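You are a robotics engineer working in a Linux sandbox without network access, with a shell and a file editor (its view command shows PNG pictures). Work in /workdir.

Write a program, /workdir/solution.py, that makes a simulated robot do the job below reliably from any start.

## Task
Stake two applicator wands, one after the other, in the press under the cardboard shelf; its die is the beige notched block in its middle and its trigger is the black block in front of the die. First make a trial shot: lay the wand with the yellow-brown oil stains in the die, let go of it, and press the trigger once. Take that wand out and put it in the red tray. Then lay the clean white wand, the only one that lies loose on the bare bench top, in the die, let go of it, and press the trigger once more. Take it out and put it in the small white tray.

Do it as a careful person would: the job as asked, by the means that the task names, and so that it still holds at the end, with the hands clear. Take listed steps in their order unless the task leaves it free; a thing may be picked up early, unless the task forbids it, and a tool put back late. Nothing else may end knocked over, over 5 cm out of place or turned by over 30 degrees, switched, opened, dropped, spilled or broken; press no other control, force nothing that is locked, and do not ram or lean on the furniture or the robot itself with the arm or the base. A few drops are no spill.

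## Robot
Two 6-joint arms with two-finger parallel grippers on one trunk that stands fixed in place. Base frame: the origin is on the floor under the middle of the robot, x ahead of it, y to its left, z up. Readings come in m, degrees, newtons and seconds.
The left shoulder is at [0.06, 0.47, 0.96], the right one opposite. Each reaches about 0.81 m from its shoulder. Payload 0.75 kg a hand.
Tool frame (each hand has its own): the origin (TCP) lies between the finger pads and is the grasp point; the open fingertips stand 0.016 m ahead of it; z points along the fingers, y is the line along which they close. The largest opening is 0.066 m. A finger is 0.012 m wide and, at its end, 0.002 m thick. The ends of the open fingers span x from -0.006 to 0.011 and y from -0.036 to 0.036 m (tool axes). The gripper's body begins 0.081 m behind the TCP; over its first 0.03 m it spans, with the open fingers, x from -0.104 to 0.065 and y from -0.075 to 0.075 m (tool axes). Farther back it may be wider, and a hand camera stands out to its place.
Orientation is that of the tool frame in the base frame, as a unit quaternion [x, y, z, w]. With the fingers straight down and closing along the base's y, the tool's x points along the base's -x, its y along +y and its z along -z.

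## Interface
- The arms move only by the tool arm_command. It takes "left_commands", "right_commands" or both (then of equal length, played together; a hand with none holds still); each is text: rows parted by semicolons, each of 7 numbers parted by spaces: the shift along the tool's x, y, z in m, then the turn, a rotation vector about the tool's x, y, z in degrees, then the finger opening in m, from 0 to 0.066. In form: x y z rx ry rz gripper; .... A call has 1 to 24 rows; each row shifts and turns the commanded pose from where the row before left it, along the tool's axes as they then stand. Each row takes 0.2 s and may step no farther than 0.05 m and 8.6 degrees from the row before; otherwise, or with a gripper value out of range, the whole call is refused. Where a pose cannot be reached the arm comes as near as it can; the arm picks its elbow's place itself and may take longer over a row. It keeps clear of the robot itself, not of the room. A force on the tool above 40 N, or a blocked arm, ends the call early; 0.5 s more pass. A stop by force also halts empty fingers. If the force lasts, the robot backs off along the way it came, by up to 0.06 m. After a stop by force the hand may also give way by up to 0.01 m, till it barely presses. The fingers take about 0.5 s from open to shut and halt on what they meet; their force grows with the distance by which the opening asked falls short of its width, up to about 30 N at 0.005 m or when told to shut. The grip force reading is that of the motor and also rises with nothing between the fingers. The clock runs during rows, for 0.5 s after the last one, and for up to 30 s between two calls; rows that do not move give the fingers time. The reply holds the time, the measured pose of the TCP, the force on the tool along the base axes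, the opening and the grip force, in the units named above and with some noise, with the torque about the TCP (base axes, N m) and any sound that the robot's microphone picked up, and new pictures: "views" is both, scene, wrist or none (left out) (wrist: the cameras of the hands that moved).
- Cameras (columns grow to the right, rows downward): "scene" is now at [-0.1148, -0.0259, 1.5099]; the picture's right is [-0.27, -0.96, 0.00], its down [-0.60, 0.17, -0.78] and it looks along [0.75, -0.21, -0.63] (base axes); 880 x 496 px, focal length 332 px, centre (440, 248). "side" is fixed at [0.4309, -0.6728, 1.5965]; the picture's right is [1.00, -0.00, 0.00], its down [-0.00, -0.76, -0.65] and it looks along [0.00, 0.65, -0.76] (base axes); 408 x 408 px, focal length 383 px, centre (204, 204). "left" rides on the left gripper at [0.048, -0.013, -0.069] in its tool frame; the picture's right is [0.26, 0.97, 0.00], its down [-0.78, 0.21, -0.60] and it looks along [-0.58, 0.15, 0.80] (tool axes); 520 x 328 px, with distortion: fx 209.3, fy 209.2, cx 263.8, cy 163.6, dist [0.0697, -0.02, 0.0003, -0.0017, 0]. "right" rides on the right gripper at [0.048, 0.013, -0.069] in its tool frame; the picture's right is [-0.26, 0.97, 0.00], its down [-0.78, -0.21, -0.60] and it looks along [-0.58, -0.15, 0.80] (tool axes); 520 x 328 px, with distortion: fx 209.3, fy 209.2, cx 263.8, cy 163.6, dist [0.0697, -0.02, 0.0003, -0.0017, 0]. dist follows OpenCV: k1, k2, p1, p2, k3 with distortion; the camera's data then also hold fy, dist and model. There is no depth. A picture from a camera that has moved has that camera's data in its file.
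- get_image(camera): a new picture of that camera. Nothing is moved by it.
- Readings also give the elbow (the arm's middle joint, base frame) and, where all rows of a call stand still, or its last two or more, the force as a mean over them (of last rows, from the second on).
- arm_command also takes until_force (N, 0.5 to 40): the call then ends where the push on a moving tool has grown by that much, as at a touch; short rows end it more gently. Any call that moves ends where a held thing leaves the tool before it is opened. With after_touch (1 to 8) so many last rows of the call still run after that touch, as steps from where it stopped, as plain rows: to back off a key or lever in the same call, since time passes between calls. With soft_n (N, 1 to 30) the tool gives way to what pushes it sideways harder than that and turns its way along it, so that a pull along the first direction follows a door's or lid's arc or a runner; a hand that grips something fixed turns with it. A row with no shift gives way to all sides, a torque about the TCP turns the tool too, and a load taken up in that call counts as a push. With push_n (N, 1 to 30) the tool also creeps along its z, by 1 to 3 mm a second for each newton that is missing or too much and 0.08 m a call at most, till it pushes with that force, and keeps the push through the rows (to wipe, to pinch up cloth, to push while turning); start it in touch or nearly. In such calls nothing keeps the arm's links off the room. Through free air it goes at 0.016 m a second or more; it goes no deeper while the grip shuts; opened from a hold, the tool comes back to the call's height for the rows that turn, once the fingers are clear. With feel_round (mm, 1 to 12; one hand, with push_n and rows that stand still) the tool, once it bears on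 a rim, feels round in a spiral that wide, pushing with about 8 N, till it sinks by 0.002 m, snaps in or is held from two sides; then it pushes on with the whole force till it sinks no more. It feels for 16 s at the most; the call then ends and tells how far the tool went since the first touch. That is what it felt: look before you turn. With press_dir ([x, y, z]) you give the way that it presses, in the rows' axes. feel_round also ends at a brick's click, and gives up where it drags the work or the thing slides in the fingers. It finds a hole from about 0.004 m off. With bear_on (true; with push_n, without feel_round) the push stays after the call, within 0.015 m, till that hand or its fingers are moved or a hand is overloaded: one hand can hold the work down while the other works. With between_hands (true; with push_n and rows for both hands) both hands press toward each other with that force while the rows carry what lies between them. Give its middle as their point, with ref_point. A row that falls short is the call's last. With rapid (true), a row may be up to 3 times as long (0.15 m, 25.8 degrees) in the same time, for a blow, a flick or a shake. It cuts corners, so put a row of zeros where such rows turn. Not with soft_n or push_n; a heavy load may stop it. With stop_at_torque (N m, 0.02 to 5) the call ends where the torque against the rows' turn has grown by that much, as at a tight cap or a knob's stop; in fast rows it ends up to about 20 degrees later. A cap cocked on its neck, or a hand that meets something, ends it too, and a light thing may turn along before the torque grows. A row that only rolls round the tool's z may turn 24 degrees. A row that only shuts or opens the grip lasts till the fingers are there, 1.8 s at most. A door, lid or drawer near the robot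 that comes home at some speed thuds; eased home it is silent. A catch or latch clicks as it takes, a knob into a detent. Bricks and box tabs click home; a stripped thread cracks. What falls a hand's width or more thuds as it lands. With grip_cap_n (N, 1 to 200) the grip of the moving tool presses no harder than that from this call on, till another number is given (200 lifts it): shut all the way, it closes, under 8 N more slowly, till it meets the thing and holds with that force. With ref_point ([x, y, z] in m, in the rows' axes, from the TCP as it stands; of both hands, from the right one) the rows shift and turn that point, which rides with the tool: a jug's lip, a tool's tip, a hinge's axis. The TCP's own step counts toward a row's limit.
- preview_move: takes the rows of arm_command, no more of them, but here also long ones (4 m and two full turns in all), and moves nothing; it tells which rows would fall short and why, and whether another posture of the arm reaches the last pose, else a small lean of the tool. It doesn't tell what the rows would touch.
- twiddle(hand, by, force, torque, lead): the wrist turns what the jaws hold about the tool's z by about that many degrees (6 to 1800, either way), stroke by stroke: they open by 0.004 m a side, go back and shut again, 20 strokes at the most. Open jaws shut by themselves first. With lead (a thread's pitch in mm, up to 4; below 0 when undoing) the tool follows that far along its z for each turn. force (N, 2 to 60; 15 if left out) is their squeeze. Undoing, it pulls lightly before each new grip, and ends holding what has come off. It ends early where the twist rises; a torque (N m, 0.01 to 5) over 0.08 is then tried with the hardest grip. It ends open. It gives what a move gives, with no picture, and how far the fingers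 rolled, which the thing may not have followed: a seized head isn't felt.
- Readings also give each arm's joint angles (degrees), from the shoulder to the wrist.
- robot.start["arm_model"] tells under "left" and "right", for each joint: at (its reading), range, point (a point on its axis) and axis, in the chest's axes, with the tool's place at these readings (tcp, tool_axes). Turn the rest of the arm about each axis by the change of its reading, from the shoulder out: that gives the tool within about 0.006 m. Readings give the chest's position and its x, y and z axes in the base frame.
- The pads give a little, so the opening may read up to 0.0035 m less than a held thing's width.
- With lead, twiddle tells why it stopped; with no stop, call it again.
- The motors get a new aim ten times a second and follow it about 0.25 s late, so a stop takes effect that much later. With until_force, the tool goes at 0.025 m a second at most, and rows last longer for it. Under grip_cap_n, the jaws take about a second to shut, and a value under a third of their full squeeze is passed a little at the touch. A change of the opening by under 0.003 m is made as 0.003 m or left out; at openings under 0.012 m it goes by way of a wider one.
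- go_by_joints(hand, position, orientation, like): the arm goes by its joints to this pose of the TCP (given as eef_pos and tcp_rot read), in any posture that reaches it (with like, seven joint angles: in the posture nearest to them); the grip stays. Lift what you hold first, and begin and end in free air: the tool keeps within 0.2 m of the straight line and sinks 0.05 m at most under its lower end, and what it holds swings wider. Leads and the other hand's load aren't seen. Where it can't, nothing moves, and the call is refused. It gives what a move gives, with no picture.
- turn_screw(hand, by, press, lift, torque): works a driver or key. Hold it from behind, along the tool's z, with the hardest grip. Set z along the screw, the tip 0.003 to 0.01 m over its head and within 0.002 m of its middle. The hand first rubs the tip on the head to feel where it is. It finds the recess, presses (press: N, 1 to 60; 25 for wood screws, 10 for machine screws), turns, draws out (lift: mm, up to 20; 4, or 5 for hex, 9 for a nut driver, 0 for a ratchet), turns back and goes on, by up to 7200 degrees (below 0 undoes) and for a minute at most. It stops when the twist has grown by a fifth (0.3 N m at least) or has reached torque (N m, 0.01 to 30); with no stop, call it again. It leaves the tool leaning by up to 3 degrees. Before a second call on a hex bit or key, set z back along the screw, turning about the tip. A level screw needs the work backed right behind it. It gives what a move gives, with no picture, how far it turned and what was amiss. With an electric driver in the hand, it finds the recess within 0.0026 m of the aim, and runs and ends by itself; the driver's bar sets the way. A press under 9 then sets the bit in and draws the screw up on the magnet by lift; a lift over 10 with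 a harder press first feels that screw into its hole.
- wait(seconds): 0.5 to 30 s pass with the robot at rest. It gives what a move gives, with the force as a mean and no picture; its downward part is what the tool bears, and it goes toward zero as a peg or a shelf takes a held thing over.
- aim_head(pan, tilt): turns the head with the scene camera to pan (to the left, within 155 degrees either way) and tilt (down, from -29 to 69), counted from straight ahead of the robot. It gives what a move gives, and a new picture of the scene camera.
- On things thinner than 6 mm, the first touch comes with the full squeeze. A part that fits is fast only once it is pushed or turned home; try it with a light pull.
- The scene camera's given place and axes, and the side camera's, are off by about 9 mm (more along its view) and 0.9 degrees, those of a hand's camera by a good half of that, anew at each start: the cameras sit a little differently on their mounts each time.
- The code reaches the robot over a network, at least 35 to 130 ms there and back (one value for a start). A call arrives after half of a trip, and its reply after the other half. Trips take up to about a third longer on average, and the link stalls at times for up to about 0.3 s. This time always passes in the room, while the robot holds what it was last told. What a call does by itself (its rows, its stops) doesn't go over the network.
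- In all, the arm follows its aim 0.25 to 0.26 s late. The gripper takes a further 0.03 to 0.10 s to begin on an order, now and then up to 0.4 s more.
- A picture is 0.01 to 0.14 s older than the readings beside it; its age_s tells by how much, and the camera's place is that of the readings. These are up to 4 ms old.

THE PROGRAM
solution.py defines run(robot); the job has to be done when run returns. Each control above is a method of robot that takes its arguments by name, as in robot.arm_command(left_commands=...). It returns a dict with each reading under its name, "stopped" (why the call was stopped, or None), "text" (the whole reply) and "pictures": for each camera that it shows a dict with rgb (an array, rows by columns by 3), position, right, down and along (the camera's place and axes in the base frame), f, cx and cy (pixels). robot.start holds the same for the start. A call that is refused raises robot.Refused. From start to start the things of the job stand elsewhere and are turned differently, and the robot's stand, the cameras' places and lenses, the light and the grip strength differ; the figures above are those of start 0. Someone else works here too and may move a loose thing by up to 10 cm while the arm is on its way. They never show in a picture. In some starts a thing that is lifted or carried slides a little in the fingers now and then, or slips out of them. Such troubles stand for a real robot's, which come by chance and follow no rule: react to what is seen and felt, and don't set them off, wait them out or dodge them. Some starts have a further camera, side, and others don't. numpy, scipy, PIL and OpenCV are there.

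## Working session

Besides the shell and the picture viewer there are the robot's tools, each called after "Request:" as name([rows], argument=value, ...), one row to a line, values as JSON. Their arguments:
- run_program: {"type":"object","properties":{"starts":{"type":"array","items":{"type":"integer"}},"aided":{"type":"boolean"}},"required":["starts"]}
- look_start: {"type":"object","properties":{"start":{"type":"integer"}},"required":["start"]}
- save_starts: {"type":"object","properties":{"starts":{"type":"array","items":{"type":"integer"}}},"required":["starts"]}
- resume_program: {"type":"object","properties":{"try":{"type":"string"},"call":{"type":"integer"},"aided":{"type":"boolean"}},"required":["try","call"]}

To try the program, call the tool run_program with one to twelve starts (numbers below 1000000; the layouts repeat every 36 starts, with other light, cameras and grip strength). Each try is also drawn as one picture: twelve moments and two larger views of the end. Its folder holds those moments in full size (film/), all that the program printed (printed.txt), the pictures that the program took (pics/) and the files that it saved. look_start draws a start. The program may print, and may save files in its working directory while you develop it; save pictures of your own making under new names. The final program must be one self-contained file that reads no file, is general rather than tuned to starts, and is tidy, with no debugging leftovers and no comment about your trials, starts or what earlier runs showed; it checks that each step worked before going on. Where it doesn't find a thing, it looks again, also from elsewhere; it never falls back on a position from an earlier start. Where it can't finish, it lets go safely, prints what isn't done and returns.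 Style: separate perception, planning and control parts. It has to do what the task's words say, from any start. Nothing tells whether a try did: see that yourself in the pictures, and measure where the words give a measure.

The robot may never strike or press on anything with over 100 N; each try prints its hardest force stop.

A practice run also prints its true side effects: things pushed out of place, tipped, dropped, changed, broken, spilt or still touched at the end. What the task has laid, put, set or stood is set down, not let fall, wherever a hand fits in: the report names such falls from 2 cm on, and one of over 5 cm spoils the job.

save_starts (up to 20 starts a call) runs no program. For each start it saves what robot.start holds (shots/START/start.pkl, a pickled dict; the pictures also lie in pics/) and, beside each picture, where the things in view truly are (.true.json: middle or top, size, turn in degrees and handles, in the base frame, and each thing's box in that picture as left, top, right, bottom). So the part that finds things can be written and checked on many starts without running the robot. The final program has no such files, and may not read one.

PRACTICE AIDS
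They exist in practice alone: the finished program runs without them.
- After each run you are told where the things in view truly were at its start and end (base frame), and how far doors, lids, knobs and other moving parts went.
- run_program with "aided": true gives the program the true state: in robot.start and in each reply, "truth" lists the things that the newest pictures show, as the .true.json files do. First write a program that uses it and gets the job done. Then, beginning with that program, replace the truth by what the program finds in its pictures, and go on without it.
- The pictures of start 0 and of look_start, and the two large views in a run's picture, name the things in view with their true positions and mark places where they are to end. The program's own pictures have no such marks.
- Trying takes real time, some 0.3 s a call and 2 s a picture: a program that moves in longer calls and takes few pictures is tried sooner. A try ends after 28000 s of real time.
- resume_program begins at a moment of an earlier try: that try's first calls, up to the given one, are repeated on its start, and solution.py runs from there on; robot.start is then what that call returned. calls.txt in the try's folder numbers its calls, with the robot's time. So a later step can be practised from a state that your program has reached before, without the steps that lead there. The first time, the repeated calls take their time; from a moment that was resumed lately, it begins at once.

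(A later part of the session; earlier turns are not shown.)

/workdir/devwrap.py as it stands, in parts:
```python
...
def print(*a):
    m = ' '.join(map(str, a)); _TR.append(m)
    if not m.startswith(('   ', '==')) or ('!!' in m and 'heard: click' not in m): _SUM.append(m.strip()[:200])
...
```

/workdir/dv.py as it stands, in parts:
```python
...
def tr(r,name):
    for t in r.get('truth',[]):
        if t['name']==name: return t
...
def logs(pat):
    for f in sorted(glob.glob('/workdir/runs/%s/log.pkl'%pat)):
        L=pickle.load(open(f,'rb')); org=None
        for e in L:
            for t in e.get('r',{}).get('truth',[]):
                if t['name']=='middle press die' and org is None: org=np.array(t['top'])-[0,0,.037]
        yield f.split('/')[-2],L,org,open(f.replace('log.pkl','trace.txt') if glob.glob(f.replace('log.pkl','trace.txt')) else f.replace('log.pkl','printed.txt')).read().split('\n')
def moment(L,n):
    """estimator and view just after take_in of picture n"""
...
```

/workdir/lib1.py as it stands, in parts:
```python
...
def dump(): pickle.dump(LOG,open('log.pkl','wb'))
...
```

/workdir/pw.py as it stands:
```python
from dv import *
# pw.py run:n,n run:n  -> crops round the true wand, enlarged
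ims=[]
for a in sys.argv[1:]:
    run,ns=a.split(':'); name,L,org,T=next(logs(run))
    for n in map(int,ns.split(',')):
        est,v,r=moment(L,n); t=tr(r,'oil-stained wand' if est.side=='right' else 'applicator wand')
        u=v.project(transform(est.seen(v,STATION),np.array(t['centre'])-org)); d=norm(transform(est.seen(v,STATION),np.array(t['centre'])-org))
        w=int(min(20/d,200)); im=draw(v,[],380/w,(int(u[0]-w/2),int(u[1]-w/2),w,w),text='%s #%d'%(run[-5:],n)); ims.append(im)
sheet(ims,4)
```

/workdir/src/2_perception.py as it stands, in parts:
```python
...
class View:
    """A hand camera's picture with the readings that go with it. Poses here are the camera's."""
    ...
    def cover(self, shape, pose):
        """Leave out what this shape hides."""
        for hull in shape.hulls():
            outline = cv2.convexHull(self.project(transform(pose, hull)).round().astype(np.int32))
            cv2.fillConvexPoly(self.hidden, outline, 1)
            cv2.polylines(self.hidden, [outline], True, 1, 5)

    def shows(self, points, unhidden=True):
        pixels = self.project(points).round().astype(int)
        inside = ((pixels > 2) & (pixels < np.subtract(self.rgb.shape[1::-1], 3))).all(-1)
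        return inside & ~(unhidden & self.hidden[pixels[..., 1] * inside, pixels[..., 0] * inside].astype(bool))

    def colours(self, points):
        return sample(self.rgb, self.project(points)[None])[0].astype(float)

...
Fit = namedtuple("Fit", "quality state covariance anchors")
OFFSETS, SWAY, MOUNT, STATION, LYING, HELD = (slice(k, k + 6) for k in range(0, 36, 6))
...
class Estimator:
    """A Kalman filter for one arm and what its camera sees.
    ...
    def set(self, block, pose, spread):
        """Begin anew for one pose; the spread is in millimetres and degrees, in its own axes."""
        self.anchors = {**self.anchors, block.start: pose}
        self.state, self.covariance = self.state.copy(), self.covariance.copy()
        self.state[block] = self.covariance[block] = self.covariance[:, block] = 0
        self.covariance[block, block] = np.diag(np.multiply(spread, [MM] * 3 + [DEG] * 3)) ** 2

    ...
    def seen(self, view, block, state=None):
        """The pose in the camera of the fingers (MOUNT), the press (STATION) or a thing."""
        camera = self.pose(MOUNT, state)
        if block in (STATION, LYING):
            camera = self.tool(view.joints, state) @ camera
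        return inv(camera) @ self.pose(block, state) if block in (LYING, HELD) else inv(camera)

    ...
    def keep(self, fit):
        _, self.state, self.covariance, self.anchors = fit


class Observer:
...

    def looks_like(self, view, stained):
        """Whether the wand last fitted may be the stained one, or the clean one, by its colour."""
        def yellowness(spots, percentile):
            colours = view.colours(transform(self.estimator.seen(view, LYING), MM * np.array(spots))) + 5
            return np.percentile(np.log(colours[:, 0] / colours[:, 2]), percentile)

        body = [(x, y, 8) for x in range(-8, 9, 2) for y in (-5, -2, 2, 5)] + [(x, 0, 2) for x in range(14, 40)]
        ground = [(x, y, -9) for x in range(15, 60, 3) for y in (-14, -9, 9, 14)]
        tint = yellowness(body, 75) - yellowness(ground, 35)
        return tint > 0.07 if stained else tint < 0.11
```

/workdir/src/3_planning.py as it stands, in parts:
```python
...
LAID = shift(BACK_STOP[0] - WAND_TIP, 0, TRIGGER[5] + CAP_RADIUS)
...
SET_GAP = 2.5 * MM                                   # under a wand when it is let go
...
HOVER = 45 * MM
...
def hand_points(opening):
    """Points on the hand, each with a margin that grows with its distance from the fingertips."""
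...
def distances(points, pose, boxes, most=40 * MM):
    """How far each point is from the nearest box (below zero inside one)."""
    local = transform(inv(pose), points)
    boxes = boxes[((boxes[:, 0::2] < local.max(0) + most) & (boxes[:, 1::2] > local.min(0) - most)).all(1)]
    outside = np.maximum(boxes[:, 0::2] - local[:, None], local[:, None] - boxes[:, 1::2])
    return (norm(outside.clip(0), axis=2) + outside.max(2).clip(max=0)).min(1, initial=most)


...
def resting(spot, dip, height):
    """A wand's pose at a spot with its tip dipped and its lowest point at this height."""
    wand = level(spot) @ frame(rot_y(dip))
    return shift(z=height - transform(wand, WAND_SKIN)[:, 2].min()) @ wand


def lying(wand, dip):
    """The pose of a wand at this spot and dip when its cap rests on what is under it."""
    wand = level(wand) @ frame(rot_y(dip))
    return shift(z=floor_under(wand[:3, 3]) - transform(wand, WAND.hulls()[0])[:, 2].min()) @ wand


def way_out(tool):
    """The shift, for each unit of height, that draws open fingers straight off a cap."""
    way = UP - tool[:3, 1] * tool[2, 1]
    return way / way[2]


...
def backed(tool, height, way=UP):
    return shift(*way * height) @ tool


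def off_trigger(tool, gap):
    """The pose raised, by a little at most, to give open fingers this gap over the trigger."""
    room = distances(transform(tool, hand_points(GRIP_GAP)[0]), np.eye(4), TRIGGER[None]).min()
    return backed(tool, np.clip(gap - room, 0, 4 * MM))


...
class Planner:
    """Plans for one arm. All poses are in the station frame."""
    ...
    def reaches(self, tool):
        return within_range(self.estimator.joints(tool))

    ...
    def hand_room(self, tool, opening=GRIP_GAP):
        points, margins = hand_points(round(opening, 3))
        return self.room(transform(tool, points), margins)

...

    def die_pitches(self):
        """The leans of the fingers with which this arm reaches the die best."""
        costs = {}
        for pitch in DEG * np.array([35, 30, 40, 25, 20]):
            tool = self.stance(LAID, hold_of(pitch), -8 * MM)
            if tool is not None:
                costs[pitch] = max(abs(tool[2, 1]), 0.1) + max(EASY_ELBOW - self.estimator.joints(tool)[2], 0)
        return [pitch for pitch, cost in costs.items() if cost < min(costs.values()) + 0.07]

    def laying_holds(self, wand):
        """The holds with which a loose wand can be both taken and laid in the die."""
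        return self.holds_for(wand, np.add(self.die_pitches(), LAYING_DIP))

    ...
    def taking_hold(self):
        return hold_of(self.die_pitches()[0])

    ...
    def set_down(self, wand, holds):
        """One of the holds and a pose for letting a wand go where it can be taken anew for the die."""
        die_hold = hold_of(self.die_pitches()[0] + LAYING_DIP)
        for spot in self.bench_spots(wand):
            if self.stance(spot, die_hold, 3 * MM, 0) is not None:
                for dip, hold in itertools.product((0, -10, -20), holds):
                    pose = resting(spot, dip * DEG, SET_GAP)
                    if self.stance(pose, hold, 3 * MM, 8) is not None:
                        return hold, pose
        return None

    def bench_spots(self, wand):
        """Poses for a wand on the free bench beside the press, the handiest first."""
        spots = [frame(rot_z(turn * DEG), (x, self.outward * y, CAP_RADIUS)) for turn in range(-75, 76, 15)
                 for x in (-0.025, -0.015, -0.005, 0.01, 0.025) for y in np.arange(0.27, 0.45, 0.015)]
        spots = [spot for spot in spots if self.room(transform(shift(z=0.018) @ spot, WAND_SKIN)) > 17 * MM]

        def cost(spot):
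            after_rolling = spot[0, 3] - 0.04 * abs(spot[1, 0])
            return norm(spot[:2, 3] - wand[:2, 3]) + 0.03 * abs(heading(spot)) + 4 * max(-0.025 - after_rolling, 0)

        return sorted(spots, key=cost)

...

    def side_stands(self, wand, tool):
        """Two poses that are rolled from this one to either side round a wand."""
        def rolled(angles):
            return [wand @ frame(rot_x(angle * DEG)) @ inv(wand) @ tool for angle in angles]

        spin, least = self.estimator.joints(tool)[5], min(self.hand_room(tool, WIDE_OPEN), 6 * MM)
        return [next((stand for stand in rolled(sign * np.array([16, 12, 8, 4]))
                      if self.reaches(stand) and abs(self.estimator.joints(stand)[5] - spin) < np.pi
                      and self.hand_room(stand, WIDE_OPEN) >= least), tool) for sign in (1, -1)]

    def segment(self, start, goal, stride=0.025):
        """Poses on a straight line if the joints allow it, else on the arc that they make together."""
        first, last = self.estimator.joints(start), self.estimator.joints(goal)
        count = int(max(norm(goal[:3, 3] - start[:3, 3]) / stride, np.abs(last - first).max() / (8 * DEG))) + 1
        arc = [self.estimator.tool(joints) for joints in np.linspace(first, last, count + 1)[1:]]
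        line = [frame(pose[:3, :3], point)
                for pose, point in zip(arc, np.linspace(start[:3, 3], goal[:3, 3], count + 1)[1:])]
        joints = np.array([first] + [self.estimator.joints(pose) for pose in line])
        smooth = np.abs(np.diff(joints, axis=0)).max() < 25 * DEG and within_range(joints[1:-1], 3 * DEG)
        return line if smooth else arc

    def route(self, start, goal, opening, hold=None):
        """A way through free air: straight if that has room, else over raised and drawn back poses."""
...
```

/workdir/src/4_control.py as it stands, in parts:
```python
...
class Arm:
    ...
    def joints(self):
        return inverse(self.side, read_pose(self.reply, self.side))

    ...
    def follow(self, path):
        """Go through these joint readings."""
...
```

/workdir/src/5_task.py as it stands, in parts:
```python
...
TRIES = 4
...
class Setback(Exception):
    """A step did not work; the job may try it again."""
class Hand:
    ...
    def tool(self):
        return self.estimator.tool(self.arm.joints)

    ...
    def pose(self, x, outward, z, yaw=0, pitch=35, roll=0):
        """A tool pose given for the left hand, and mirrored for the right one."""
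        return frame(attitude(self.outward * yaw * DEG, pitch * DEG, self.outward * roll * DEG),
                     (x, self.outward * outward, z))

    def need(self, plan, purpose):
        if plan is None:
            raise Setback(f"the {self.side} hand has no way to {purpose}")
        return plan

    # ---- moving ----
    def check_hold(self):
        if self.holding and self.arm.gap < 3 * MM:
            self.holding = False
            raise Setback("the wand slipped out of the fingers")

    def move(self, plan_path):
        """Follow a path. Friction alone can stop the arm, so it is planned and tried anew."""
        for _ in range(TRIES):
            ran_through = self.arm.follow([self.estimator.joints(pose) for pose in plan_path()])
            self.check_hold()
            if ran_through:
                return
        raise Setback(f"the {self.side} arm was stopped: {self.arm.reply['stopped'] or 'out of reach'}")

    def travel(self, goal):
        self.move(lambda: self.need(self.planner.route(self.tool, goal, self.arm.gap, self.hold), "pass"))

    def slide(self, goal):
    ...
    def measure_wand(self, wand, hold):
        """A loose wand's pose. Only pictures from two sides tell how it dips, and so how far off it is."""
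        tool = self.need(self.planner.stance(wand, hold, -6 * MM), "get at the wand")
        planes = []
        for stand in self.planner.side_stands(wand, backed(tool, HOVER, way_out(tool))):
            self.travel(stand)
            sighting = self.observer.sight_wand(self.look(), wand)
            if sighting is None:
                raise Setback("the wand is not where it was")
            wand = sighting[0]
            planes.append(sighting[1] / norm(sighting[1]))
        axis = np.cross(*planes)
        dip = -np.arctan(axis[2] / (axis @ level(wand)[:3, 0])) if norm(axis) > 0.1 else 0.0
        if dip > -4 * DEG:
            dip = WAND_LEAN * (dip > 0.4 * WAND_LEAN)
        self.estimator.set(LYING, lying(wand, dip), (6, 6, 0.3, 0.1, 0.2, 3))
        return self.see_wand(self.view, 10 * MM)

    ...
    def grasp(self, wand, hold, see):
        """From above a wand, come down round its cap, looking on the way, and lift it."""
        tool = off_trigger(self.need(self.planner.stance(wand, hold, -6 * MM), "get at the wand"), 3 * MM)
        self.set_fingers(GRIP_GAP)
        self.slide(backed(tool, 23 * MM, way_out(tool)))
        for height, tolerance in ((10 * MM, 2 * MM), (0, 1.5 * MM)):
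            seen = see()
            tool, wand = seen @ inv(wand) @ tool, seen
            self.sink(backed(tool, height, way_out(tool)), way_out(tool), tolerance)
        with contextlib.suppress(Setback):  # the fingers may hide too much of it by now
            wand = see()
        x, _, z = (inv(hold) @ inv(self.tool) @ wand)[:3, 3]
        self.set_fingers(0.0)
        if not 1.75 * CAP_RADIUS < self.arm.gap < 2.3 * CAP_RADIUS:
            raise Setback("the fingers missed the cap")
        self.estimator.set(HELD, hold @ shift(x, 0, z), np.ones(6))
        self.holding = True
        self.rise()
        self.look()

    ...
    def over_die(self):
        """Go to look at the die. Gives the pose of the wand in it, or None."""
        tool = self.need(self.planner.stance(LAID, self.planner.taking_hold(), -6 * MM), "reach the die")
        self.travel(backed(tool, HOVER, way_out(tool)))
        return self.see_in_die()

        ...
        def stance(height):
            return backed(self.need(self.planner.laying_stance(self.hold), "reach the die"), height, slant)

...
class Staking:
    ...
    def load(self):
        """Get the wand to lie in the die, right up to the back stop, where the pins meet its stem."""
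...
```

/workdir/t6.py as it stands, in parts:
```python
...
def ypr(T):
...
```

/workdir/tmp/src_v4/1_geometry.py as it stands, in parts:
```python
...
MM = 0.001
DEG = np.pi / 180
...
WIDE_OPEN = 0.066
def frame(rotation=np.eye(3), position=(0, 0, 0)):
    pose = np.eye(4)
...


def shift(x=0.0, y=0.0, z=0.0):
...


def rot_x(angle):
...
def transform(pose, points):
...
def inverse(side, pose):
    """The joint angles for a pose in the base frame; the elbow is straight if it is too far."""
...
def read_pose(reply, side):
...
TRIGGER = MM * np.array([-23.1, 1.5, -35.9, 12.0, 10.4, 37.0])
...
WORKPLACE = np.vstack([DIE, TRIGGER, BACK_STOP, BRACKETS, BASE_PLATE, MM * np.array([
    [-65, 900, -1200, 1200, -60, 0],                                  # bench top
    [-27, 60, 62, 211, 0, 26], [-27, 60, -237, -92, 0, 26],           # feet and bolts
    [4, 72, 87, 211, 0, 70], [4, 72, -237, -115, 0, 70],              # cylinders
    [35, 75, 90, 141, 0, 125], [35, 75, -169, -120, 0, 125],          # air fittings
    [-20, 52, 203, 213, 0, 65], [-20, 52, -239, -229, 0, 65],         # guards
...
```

```bash
cd /workdir; python3 pw.py "029_start41009:134,132,177" "029_start41007:299,303,307" "029_start41008:75,92" ; python3 - <<'E'
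from dv import *
name,L,org,T=next(logs('029_start41008'))
for e in L:
    if 'r' in e and 73<=e['n']<=86:
        r=e['r']; print(e['n'],np.array(r['right_eef_pos']),np.array(r['right_contact_force']),np.array(r['right_wrist_torque']),inverse('right',read_pose(r,'right'))/DEG, len(e['args'].get('right_commands','').split(';')))
print([e['r']['text'][:500] for e in L if 'r' in e and e['n']==76])
E
```

```text
73 [ 0.442 -0.242  0.887] [-9.5 -8.8  3.2] [-0.2   0.11 -0.24] [ 41.623  23.331 107.021 -51.782  31.955 -95.165] 1
74 [ 0.447 -0.218  0.813] [-11.2  -5.2   6.3] [ 0.03 -0.25 -0.13] [  37.09    33.866  114.427 -138.211   13.872   -6.792] 12
75 [ 0.447 -0.218  0.813] [-10.4  -5.5   5.7] [ 0.   -0.28 -0.15] [  37.082   33.872  114.378 -138.111   13.837   -6.9  ] 1
76 [ 0.446 -0.195  0.824] [-3.3  4.6  4.4] [ 0.06 -0.16 -0.12] [ 50.893  39.779 101.518 -77.279  40.28  -72.506] 13
77 [ 0.447 -0.195  0.826] [-2.7  4.6  5.3] [-0.06 -0.15 -0.1 ] [ 50.728  39.992  99.428 -71.802  41.474 -80.817] 3
78 [ 0.447 -0.195  0.827] [-4.5  1.4  6.9] [0.34 0.09 0.21] [ 50.854  40.253  98.452 -69.793  42.503 -82.952] 2
79 [ 0.448 -0.195  0.827] [-4.3  1.3  6.9] [0.43 0.13 0.4 ] [ 50.855  40.406  97.776 -68.407  43.099 -84.933] 2
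80 [ 0.448 -0.196  0.828] [ 2.4  7.  -4.7] [-0.28  0.03 -0.12] [ 50.759  40.23   97.939 -68.516  42.989 -85.394] 3
81 [ 0.448 -0.196  0.828] [-1.4  1.  -8.1] [-0.25 -0.07  0.09] [ 50.752  40.175  97.992 -68.517  42.986 -85.399] 3
82 [ 0.448 -0.196  0.828] [ 4.7 10.7 -9.6] [-0.37  0.05 -0.16] [ 50.701  40.099  98.221 -68.926  42.667 -85.048] 3
83 [ 0.448 -0.196  0.828] [  3.    4.8 -12.2] [-0.41 -0.09 -0.07] [ 50.638  40.016  98.255 -68.779  42.588 -85.351] 3
84 [ 0.448 -0.196  0.83 ] [  2.1   0.9 -13.8] [-0.11  0.06  0.15] [ 50.602  39.636  98.285 -68.311  42.572 -85.915] 3
85 [ 0.449 -0.183  0.874] [-1.6 -4.1 -8.2] [0.23 0.02 0.21] [ 51.761  35.257  95.164 -61.951  46.4   -94.14 ] 6
86 [ 0.449 -0.182  0.876] [-0.1 -2.  -7.4] [0.19 0.02 0.2 ] [ 51.784  35.226  94.796 -61.597  46.646 -94.517] 4
['time: 166.9\nleft_eef_pos: [0.293, 0.4012, 1.0876]\nleft_tcp_rot: [0.001, 1.0, -0.008, 0.012]\nleft_contact_force: [0.3, -0.7, -0.1]\nleft_wrist_torque: [0.01, -0.02, 0.01]\nleft_opening: 0.066\nleft_grip_force: 0.0\nleft_joint angles: [16.0, -22.8, 0.0, 107.5, 0.5, 93.7, 16.0]\nleft_elbow: [0.0011, 0.4871, 1.26]\nright_eef_pos: [0.4456, -0.1953, 0.8243]\nright_tcp_rot: [0.916, 0.054, 0.388, 0.085]\nright_contact_force: [-3.3, 4.6, 4.4]\nright_wrist_torque: [0.06, -0.16, -0.12]\nright_opening: 0.0644\nright_g']
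```

View /workdir/tmp/m1.png

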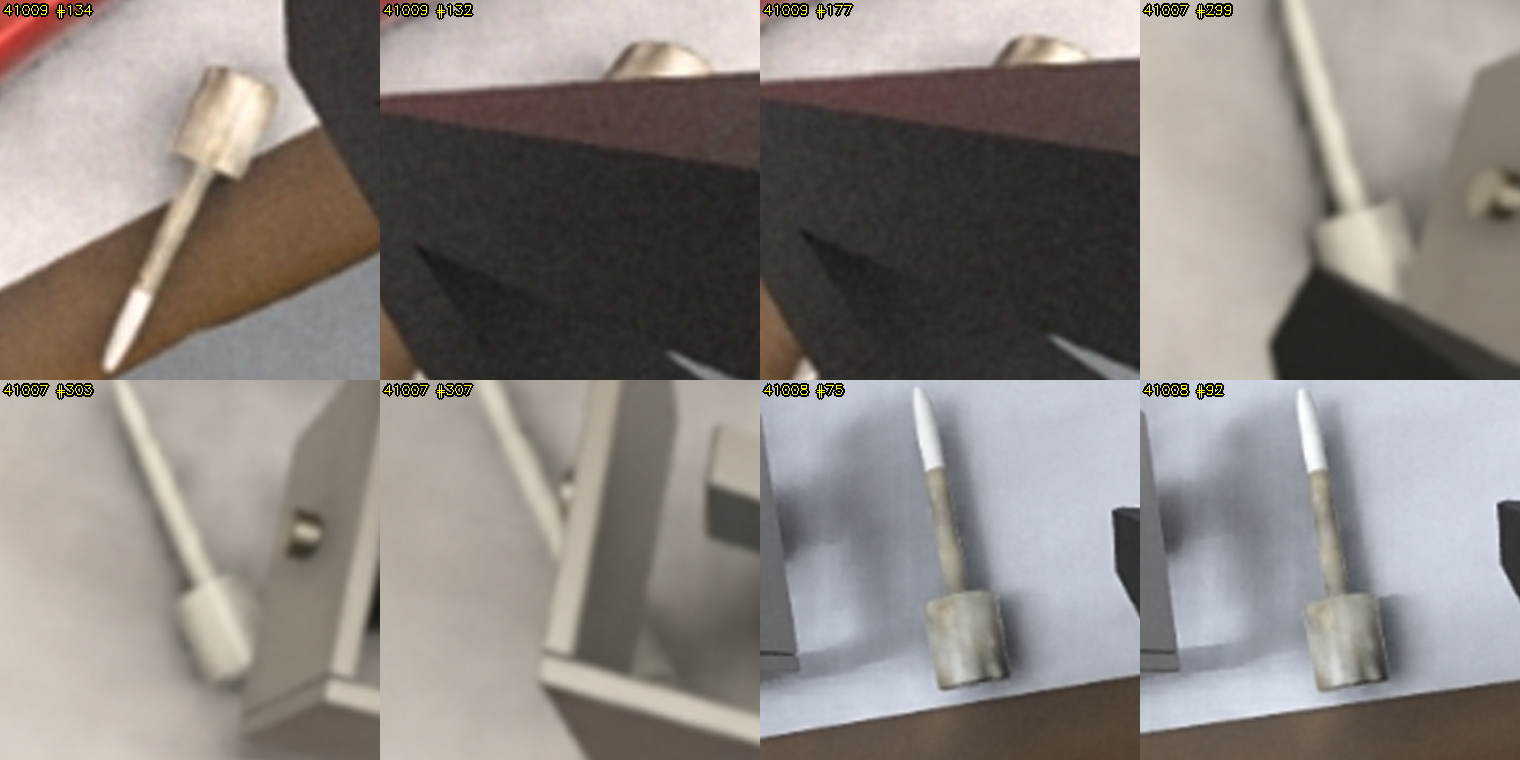

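```bash
cd /workdir; cat > t54.py <<'E'
from dv import *
from t6 import ypr
name,L,org,T=next(logs('029_start41008'))
est,v,r=moment(L,75); P=Planner(est)
R={e['n']:e for e in L if 'r' in e}
t=[t for t in L if t['name']=='track' and t['n']==75 and t['block']==LYING][-1]
e2=Estimator('right',L[0]['r']); e2.keep(Fit(*t['fit'])); W=e2.pose(LYING)
t=[t for t in L if t['name']=='track' and t['n']==73 and t['block']==LYING][-1]; e2.keep(Fit(*t['fit'])); W=lying(e2.pose(LYING),0)
hold=P.laying_holds(W)[0]; tool=P.stance(W,hold,-.006); top=backed(tool,HOVER,way_out(tool)); S=P.side_stands(W,top)
print(ypr(top),P.hand_room(top,WIDE_OPEN),[(ypr(s),P.hand_room(s,WIDE_OPEN)) for s in S])
start=est.tool(v.joints)
for p in P.route(start,S[1],WIDE_OPEN): print(ypr(p),'%.1f'%(1000*P.hand_room(p,WIDE_OPEN)),est.joints(p)/DEG)
for n in range(75,86):
    p=est.tool(inverse('right',read_pose(R[n]['r'],'right'))); pts,m=hand_points(.066); q=transform(p,pts); d=distances(q,np.eye(4),WORKPLACE); k=(d-m).argmin()
    print(n,ypr(p),'%.1f'%(1000*d[k]),q[k]*1000,pts[k]*1000,R[n]['r']['right_opening'])
print(R[76]['args'])
E
python3 t54.py | cut -c1-1200
```

```text
(-29 -275 62 y2 p40 r0) -0.0034561745459581105 [('(-28 -289 60 y2 p40 r16)', np.float64(0.01216103584955784)), ('(-29 -260 60 y2 p40 r-16)', np.float64(-0.0010796600712486976))]
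(-35 -287 63 y2 p40 r17) 11.9 [  37.67    33.385  115.405 -138.222   14.435   -6.265]
(-35 -285 63 y3 p43 r15) 8.9 [  39.51    34.208  115.615 -134.864   18.615   -9.927]
(-35 -282 62 y3 p45 r12) 6.0 [  41.433   35.107  115.323 -129.96    22.308  -15.006]
(-35 -279 62 y3 p47 r9) 2.9 [  43.353   36.04   114.531 -124.029   25.503  -21.097]
(-35 -276 62 y3 p48 r6) 0.5 [  45.183   36.974  113.253 -117.323   28.245  -28.072]
(-35 -274 62 y2 p49 r3) -1.8 [  46.847   37.89   111.516 -110.01    30.626  -35.876]
(-35 -271 61 y1 p48 r-1) -2.2 [  48.281   38.782  109.354 -102.239   32.772  -44.454]
(-35 -268 61 y1 p47 r-5) -2.4 [ 49.442  39.658 106.806 -94.158  34.82  -53.724]
(-35 -265 61 y1 p46 r-9) -2.4 [ 50.301  40.533 103.908 -85.921  36.908 -63.567]
(-35 -263 61 y1 p43 r-12) -2.1 [ 50.847  41.434 100.698 -77.684  39.155 -73.837]
(-35 -260 60 y2 p40 r-16) -1.1 [ 51.081  42.387  97.204 -69.592  41.656 -84.377]
(-29 -260 60 y2 p40 r-16) -1.1 [ 50.477  42.827  96.289 -69.403  41.485 -85.255]
75 (-29 -287 63 y2 p40 r17) 11.1 [ -24.23  -249.22    62.702] [ -2.28 -36.32  12.7 ] 0.066
76 (-36 -267 71 y-1 p44 r-11) -1.9 [ -18.124 -234.157   58.811] [  8.5 -35.   15.7] 0.0644
77 (-35 -267 72 y0 p42 r-14) -1.7 [ -18.314 -235.982   58.381] [  8.5 -33.   15.7] 0.0644
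78 (-35 -266 73 y-0 p41 r-15) -1.7 [ -18.281 -233.933   57.836] [  8.5 -35.   15.7] 0.0642
79 (-35 -266 73 y0 p41 r-16) -1.8 [ -18.233 -235.828   58.208] [  8.5 -33.   15.7] 0.0639
80 (-35 -267 74 y1 p41 r-16) -1.8 [ -18.245 -236.481   58.764] [  8.5 -33.   15.7] 0.0651
81 (-35 -267 74 y1 p41 r-16) -1.7 [ -18.348 -236.677   58.966] [  8.5 -33.   15.7] 0.0653
82 (-35 -267 74 y1 p41 r-16) -1.6 [ -18.357 -236.605   58.916] [  8.5 -33.   15.7] 0.0651
83 (-35 -267 74 y1 p41 r-16) -1.5 [ -18.45  -236.864   59.062] [  8.5 -33.   15.7] 0.0658
84 (-35 -267 76 y1 p40 r-16) -1.3 [ -18.718 -236.747   61.259] [  8.5 -33.   15.7] 0.0658
85 (-34 -253 120 y1 p41 r-16) 40.0 [-216.04  -185.274  253.208] [ -40.  -33. -230.] 0.066
{'right_commands': '0.003566 -0.007274 -0.013444 1.385103 1.244977 0.472225 0.066000; -0.011027 0.003065 0.007803 -1.926373 1.303139 -2.305792 0.066000; 0.003316 -0.005711 0.001558 -1.236818 2.711922 -1.856680 0.066000; 0.000031 -0.003160 0.000935 -1.990688 1.822515 -2.016243 0.066000; 0.000220 -0.003056 0.000857 -2.393196 1.250066 -2.074533 0.066000; 0.000407 -0.002932 0.000765 -2.686936 0.604217 -2.157462 0.066000; 0.000587 -0.002788 0.000665 -2.858832 -0.094571 -2.265847 0.066000; 0.000749 -0.002623 0.000562 -2.900309 -0.823989 -2.400519 0.066000; 0.000884 -0.002441 0.000461 -2.807197 -1.560502 -2.562299 0.066000; 0.000983 -0.002247 0.000365 -2.579680 -2.279925 -2.751849 0.066000; 0.001040 -0.002053 0.000280 -2.222345 -2.958062 -2.969475 0.066000; 0.004443 0.000789 0.004629 0.142804 -0.072723 0.137385 0.066000; -0.000000 -0.000000 0.000000 -0.000000 0.000000 0.000000 0.066000'}
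```

```bash
cd /workdir; python3 - <<'E'
p='src/3_planning.py'; s=open(p).read()
s=s.replace('''    def die_pitches(self):''','''    def taking_stance(self, wand, hold):
        """The stance for taking a wand: with as much room as can be had, if it lies beside the die."""
        rooms = (-6,) if wand[2, 3] > TRIGGER[5] else (2, 0, -3, -6)
        tools = (self.stance(wand, hold, room * MM) for room in rooms)
        return next((tool for tool in tools if tool is not None), None)

    def die_pitches(self):''')
old=s[s.index('    def side_stands'):s.index('    def segment')]
new='''    def side_stands(self, wand, tool):
        """Two free poses over this stance that are rolled to either side round the wand."""
        def stands(sign):
            for angle, height in itertools.product((16, 12, 8, 4, 0), HOVER * np.array([1, 1.3, 1.7])):
                stand = wand @ frame(rot_x(sign * angle * DEG)) @ inv(wand) @ backed(tool, height, way_out(tool))
                if (self.reaches(stand) and abs(self.estimator.joints(stand)[5] - spin) < np.pi
                        and self.hand_room(stand, WIDE_OPEN) > 6 * MM):
                    yield stand

        spin = self.estimator.joints(tool)[5]
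        return [next(stands(sign), backed(tool, HOVER, way_out(tool))) for sign in (1, -1)]

'''
s=s.replace(old,new)
old=s[s.index('        for spot in self.bench_spots(wand):'):s.index('    def bench_spots')]
new='''        for play, spot in itertools.product((10 * MM, 0), self.bench_spots(wand)):
            if all(self.stance(shift(y=y) @ spot, die_hold, 3 * MM, 0) is not None for y in {-play, play}):
                for dip, hold in itertools.product((0, -10, -20), holds):
                    pose = resting(spot, dip * DEG, SET_GAP)
                    if self.stance(pose, hold, 3 * MM, 8) is not None:
                        return hold, pose
        return None

'''
s=s.replace(old,new)
open(p,'w').write(s)
p='src/5_task.py'; s=open(p).read()
s=s.replace('''        tool = self.need(self.planner.stance(wand, hold, -6 * MM), "get at the wand")
        planes = []
        for stand in self.planner.side_stands(wand, backed(tool, HOVER, way_out(tool))):''','''        planes = []
        for stand in self.planner.side_stands(wand, self.stance_at(wand, hold)):''')
s=s.replace('''off_trigger(self.need(self.planner.stance(wand, hold, -6 * MM), "get at the wand"), 3 * MM)''','''off_trigger(self.stance_at(wand, hold), 3 * MM)''')
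s=s.replace('''self.need(self.planner.stance(LAID, self.planner.taking_hold(), -6 * MM), "reach the die")''','''self.stance_at(LAID, self.planner.taking_hold())''')
s=s.replace('''    # ---- moving ----
''','''    def stance_at(self, wand, hold):
        return self.need(self.planner.taking_stance(wand, hold), "get at the wand")

    # ---- moving ----
''')
old=s[s.index('    def move(self'):s.index('    def travel')]
new='''    def move(self, plan_path):
        """Follow a path. Friction alone can stop the arm, so it tries anew unless stopped twice at one place."""
        stops = []
        while len(stops) < TRIES and (len(stops) < 2 or norm(stops[-1] - stops[-2]) > 5 * MM):
            ran_through = self.arm.follow([self.estimator.joints(pose) for pose in plan_path()])
            self.check_hold()
            if ran_through:
                return
            stops.append(self.tool[:3, 3])
        raise Setback(f"the {self.side} arm was stopped: {self.arm.reply['stopped'] or 'out of reach'}")

'''
s=s.replace(old,new)
open(p,'w').write(s)
E
grep -l "passed its limit\|out of reach" runs/*/trace.txt runs/*/printed.txt 2>/dev/null | tr '\n' ' '
cat > t55.py <<'E'
from dv import *
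# colour statistics of well fitted lying wands
out=[]
for name,L,org,T in logs(sys.argv[1]):
    R={e['n']:e['r'] for e in L if 'r' in e}
    ns=[int(l.split()[0][1:]) for k,l in enumerate(T[:-1]) if T[k+1].startswith('   looks_like') and l.startswith('   #')]
    for n in sorted(set(ns)):
        for t in L:
            if t['name']=='track' and t['n']==n and t['block']==LYING and t['shape']=='WandShape' and t['q']>.68:
                est=Estimator(t['side'],L[0]['r']); est.keep(Fit(*t['fit'])); v=View(R[n],t['side']); W=est.pose(LYING)
                w=tr(R[n],'oil-stained wand' if t['side']=='right' else 'applicator wand')
                real=None if w is None or org is None else norm(transform(W,[.0165,0,0])-(np.array(w['centre'])-org))<.012
                v.cover(v.fingers,est.seen(v,MOUNT))
                out.append((name,n,t['side'],real,v,est.seen(v,LYING)))
for o in out: o[4].slopes=None
pickle.dump([(a,b,c,d,v.__dict__|{'fingers':None},p) for a,b,c,d,v,p in out],open('tmp/col.pkl','wb')); print(len(out))
E
python3 t55.py "02[2-9]*"
```

```text
runs/029_start41008/trace.txt runs/008_start0/printed.txt runs/015_start1/printed.txt runs/029_start41008/printed.txt 99
```

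```bash
cd /workdir; cp tmp/t6a.txt tmp/t6a_old.txt; cp tmp/t6b.txt tmp/t6b_old.txt; (python3 t6.py "range(0,18)" > tmp/t6a.txt 2>&1 &) ; python3 t6.py "range(18,36)" > tmp/t6b.txt 2>&1; sleep 15; cat tmp/t6a.txt tmp/t6b.txt | grep -c BAD; for f in "tmp/t6a_old.txt tmp/t6b_old.txt" "tmp/t6a.txt tmp/t6b.txt"; do cat $f | sed -E 's/^ *[0-9]+ ([lr]).* set (\([^)]*\) cap[^[]*).*/\1 \2/' | sort | uniq -c | sort -rn | cut -c1-120 | head -24; echo; done; cat tmp/t6a.txt tmp/t6b.txt | sed -E 's/.* t([0-9.]+)$/\1/' | sort -n | tail -3
```

```text
0
     32 l (-28 315 28 y-0 p-10 r0) cap-25 h0 d-20 
     17 r (-20 -285 23 y-0 p10 r0) cap-15 h0 d-0 
      9 r (-30 -285 23 y-0 p10 r0) cap-25 h0 d-0 
      2 r (-20 -344 23 y-15 p10 r0) cap-15 h-15 d-0 
      1 r (-30 -330 23 y-0 p10 r0) cap-25 h0 d-0 
      1 r (-30 -286 23 y15 p10 r-2) cap-25 h15 d-0 
      1 r (-20 -432 23 y-30 p10 r0) cap-15 h-30 d-0 
      1 r (-20 -374 23 y-15 p10 r0) cap-15 h-15 d-0 
      1 r (-10 -433 23 y-30 p10 r2) cap-5 h-30 d-0 
      1 r (-10 -419 23 y-15 p10 r0) cap-5 h-15 d-0 
      1 r (-10 -404 23 y-15 p10 r0) cap-5 h-15 d-0 
      1 r (-10 -389 23 y-15 p10 r0) cap-5 h-15 d-0 
      1 l (12 347 27 y-152 p-0 r6) cap10 h30 d-20 
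      1 l (-3 346 27 y-150 p-0 r0) cap-5 h30 d-20 
      1 l (-28 300 28 y-0 p-10 r0) cap-25 h0 d-20 
      1 l (-21 333 25 y-150 p10 r2) cap-25 h30 d-10 

     32 l (-28 315 28 y-0 p-10 r0) cap-25 h0 d-20 
     15 r (-20 -300 23 y-0 p10 r0) cap-15 h0 d-0 
      9 r (-30 -300 23 y-0 p10 r0) cap-25 h0 d-0 
      1 r (-30 -330 23 y-0 p10 r0) cap-25 h0 d-0 
      1 r (-30 -303 23 y30 p10 r0) cap-25 h30 d-0 
      1 r (-20 -432 23 y-30 p10 r0) cap-15 h-30 d-0 
      1 r (-20 -389 23 y-15 p10 r0) cap-15 h-15 d-0 
      1 r (-20 -374 23 y-15 p10 r0) cap-15 h-15 d-0 
      1 r (-20 -344 23 y-15 p10 r0) cap-15 h-15 d-0 
      1 r (-20 -301 23 y15 p10 r0) cap-15 h15 d-0 
      1 r (-11 -304 23 y30 p20 r0) cap-5 h30 d-10 
      1 r (-10 -433 23 y-30 p10 r2) cap-5 h-30 d-0 
      1 r (-10 -419 23 y-15 p10 r0) cap-5 h-15 d-0 
      1 r (-10 -404 23 y-15 p10 r0) cap-5 h-15 d-0 
      1 r (-10 -327 23 y-30 p10 r0) cap-5 h-30 d-0 
      1 l (12 347 27 y-152 p-0 r6) cap10 h30 d-20 
      1 l (-3 346 27 y-150 p-0 r0) cap-5 h30 d-20 
      1 l (-28 300 28 y-0 p-10 r0) cap-25 h0 d-20 
      1 l (-21 333 25 y-150 p10 r2) cap-25 h30 d-10 

13.3
21.6
22.8
```

```bash
cd /workdir; cat tmp/t6a_old.txt tmp/t6b_old.txt | sed -E 's/.* t([0-9.]+)$/\1/' | sort -n | tail -3; cat > t56.py <<'E'
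from dv import *
D=pickle.load(open('tmp/col.pkl','rb')); rows=[]
body=[(x,y,8) for x in range(-8,9,2) for y in (-5,-2,2,5)]+[(x,0,2) for x in range(14,40)]
g0=[(x,y,-9) for x in range(15,60,3) for y in (-14,-9,9,14)]
g1=[(x,y,-9) for x in range(-30,70,4) for y in (-30,-22,-14,14,22,30)]
tip=[(x,0,1.5) for x in range(48,61)]
for name,n,side,real,d,p in D:
    v=View.__new__(View); v.__dict__=d
    def Y(sp,pc,hide=False):
        q=transform(p,MM*np.array(sp))
        if hide: q=q[v.shows(q)]
        c=v.colours(q)+5; return np.percentile(np.log(c[:,0]/c[:,2]),pc)
    b=Y(body,75); rows.append((side,real,name[:3]+name[9:],n,b-Y(g0,35),b-Y(g1,25,True),b-Y(tip,50)))
for side in('right','left'):
    R=[r for r in rows if r[0]==side and r[1] is not False]
    for k in (4,5,6): a=np.sort([r[k] for r in R]); print(side,k,len(a),a[:5],np.median(a).round(3),a[-5:])
print([r for r in rows if r[1] is False])
E
python3 t56.py
```

```text
14.3
19.9
24.4
right 4 59 [-0.241 -0.238 -0.238 -0.236 -0.233] 0.155 [0.171 0.171 0.19  0.2   0.98 ]
right 5 59 [0.135 0.141 0.142 0.142 0.144] 0.156 [0.172 0.177 0.19  0.195 0.992]
right 6 59 [0.058 0.07  0.072 0.085 0.087] 0.143 [0.205 0.213 0.213 0.213 0.234]
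left 4 40 [-0.068 -0.064 -0.045 -0.023 -0.023] 0.026 [0.076 0.089 0.09  0.099 0.105]
left 5 40 [-0.068 -0.041 -0.022 -0.022 -0.019] 0.025 [0.072 0.087 0.094 0.097 0.101]
left 6 40 [-0.028 -0.024 -0.009 -0.008 -0.005] 0.0 [0.013 0.016 0.016 0.02  0.024]
[]
```

```bash
cd /workdir; python3 - <<'E'
p='src/2_perception.py'; s=open(p).read()
old=s[s.index('    def looks_like'):]
new='''    def looks_like(self, view, stained):
        """Whether the wand last fitted may be the stained one, or the clean one: is it yellower than its tip?"""
        def yellowness(spots, percentile):
            colours = view.colours(transform(self.estimator.seen(view, LYING), MM * np.array(spots))) + 5
            return np.percentile(np.log(colours[:, 0] / colours[:, 2]), percentile)

        body = [(x, y, 8) for x in range(-8, 9, 2) for y in (-5, -2, 2, 5)] + [(x, 0, 2) for x in range(14, 40)]
        tint = yellowness(body, 75) - yellowness([(x, 0, 1.5) for x in range(48, 61)], 50)
        return tint > 0.03 if stained else tint < 0.06
'''
s=s.replace(old,new); open(p,'w').write(s)
p='exp21.py'; s=open(p).read()
s=s.replace(s[s.index('_SC = '):s.index('_D = ')],'''_SC = [[('right', 'travel', 0, .5), ('left', 'travel', 0, .5)], [('right', 'travel', 2, .8), ('left', 'travel', 2, 1)],
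       [('right', 'travel', 1, .7), ('left', 'travel', 2, .2)], [('right', 'travel', 3, 1), ('left', 'travel', 3, 1)],
       [('right', 'rise', 1, 1), ('left', 'rise', 1, .5)], [('right', 'travel', 2, .3), ('left', 'travel', 1, .6)]]
''')
open(p,'w').write(s)
E
./mk.sh dev exp21.py
```

```text
1656 solution.py
```

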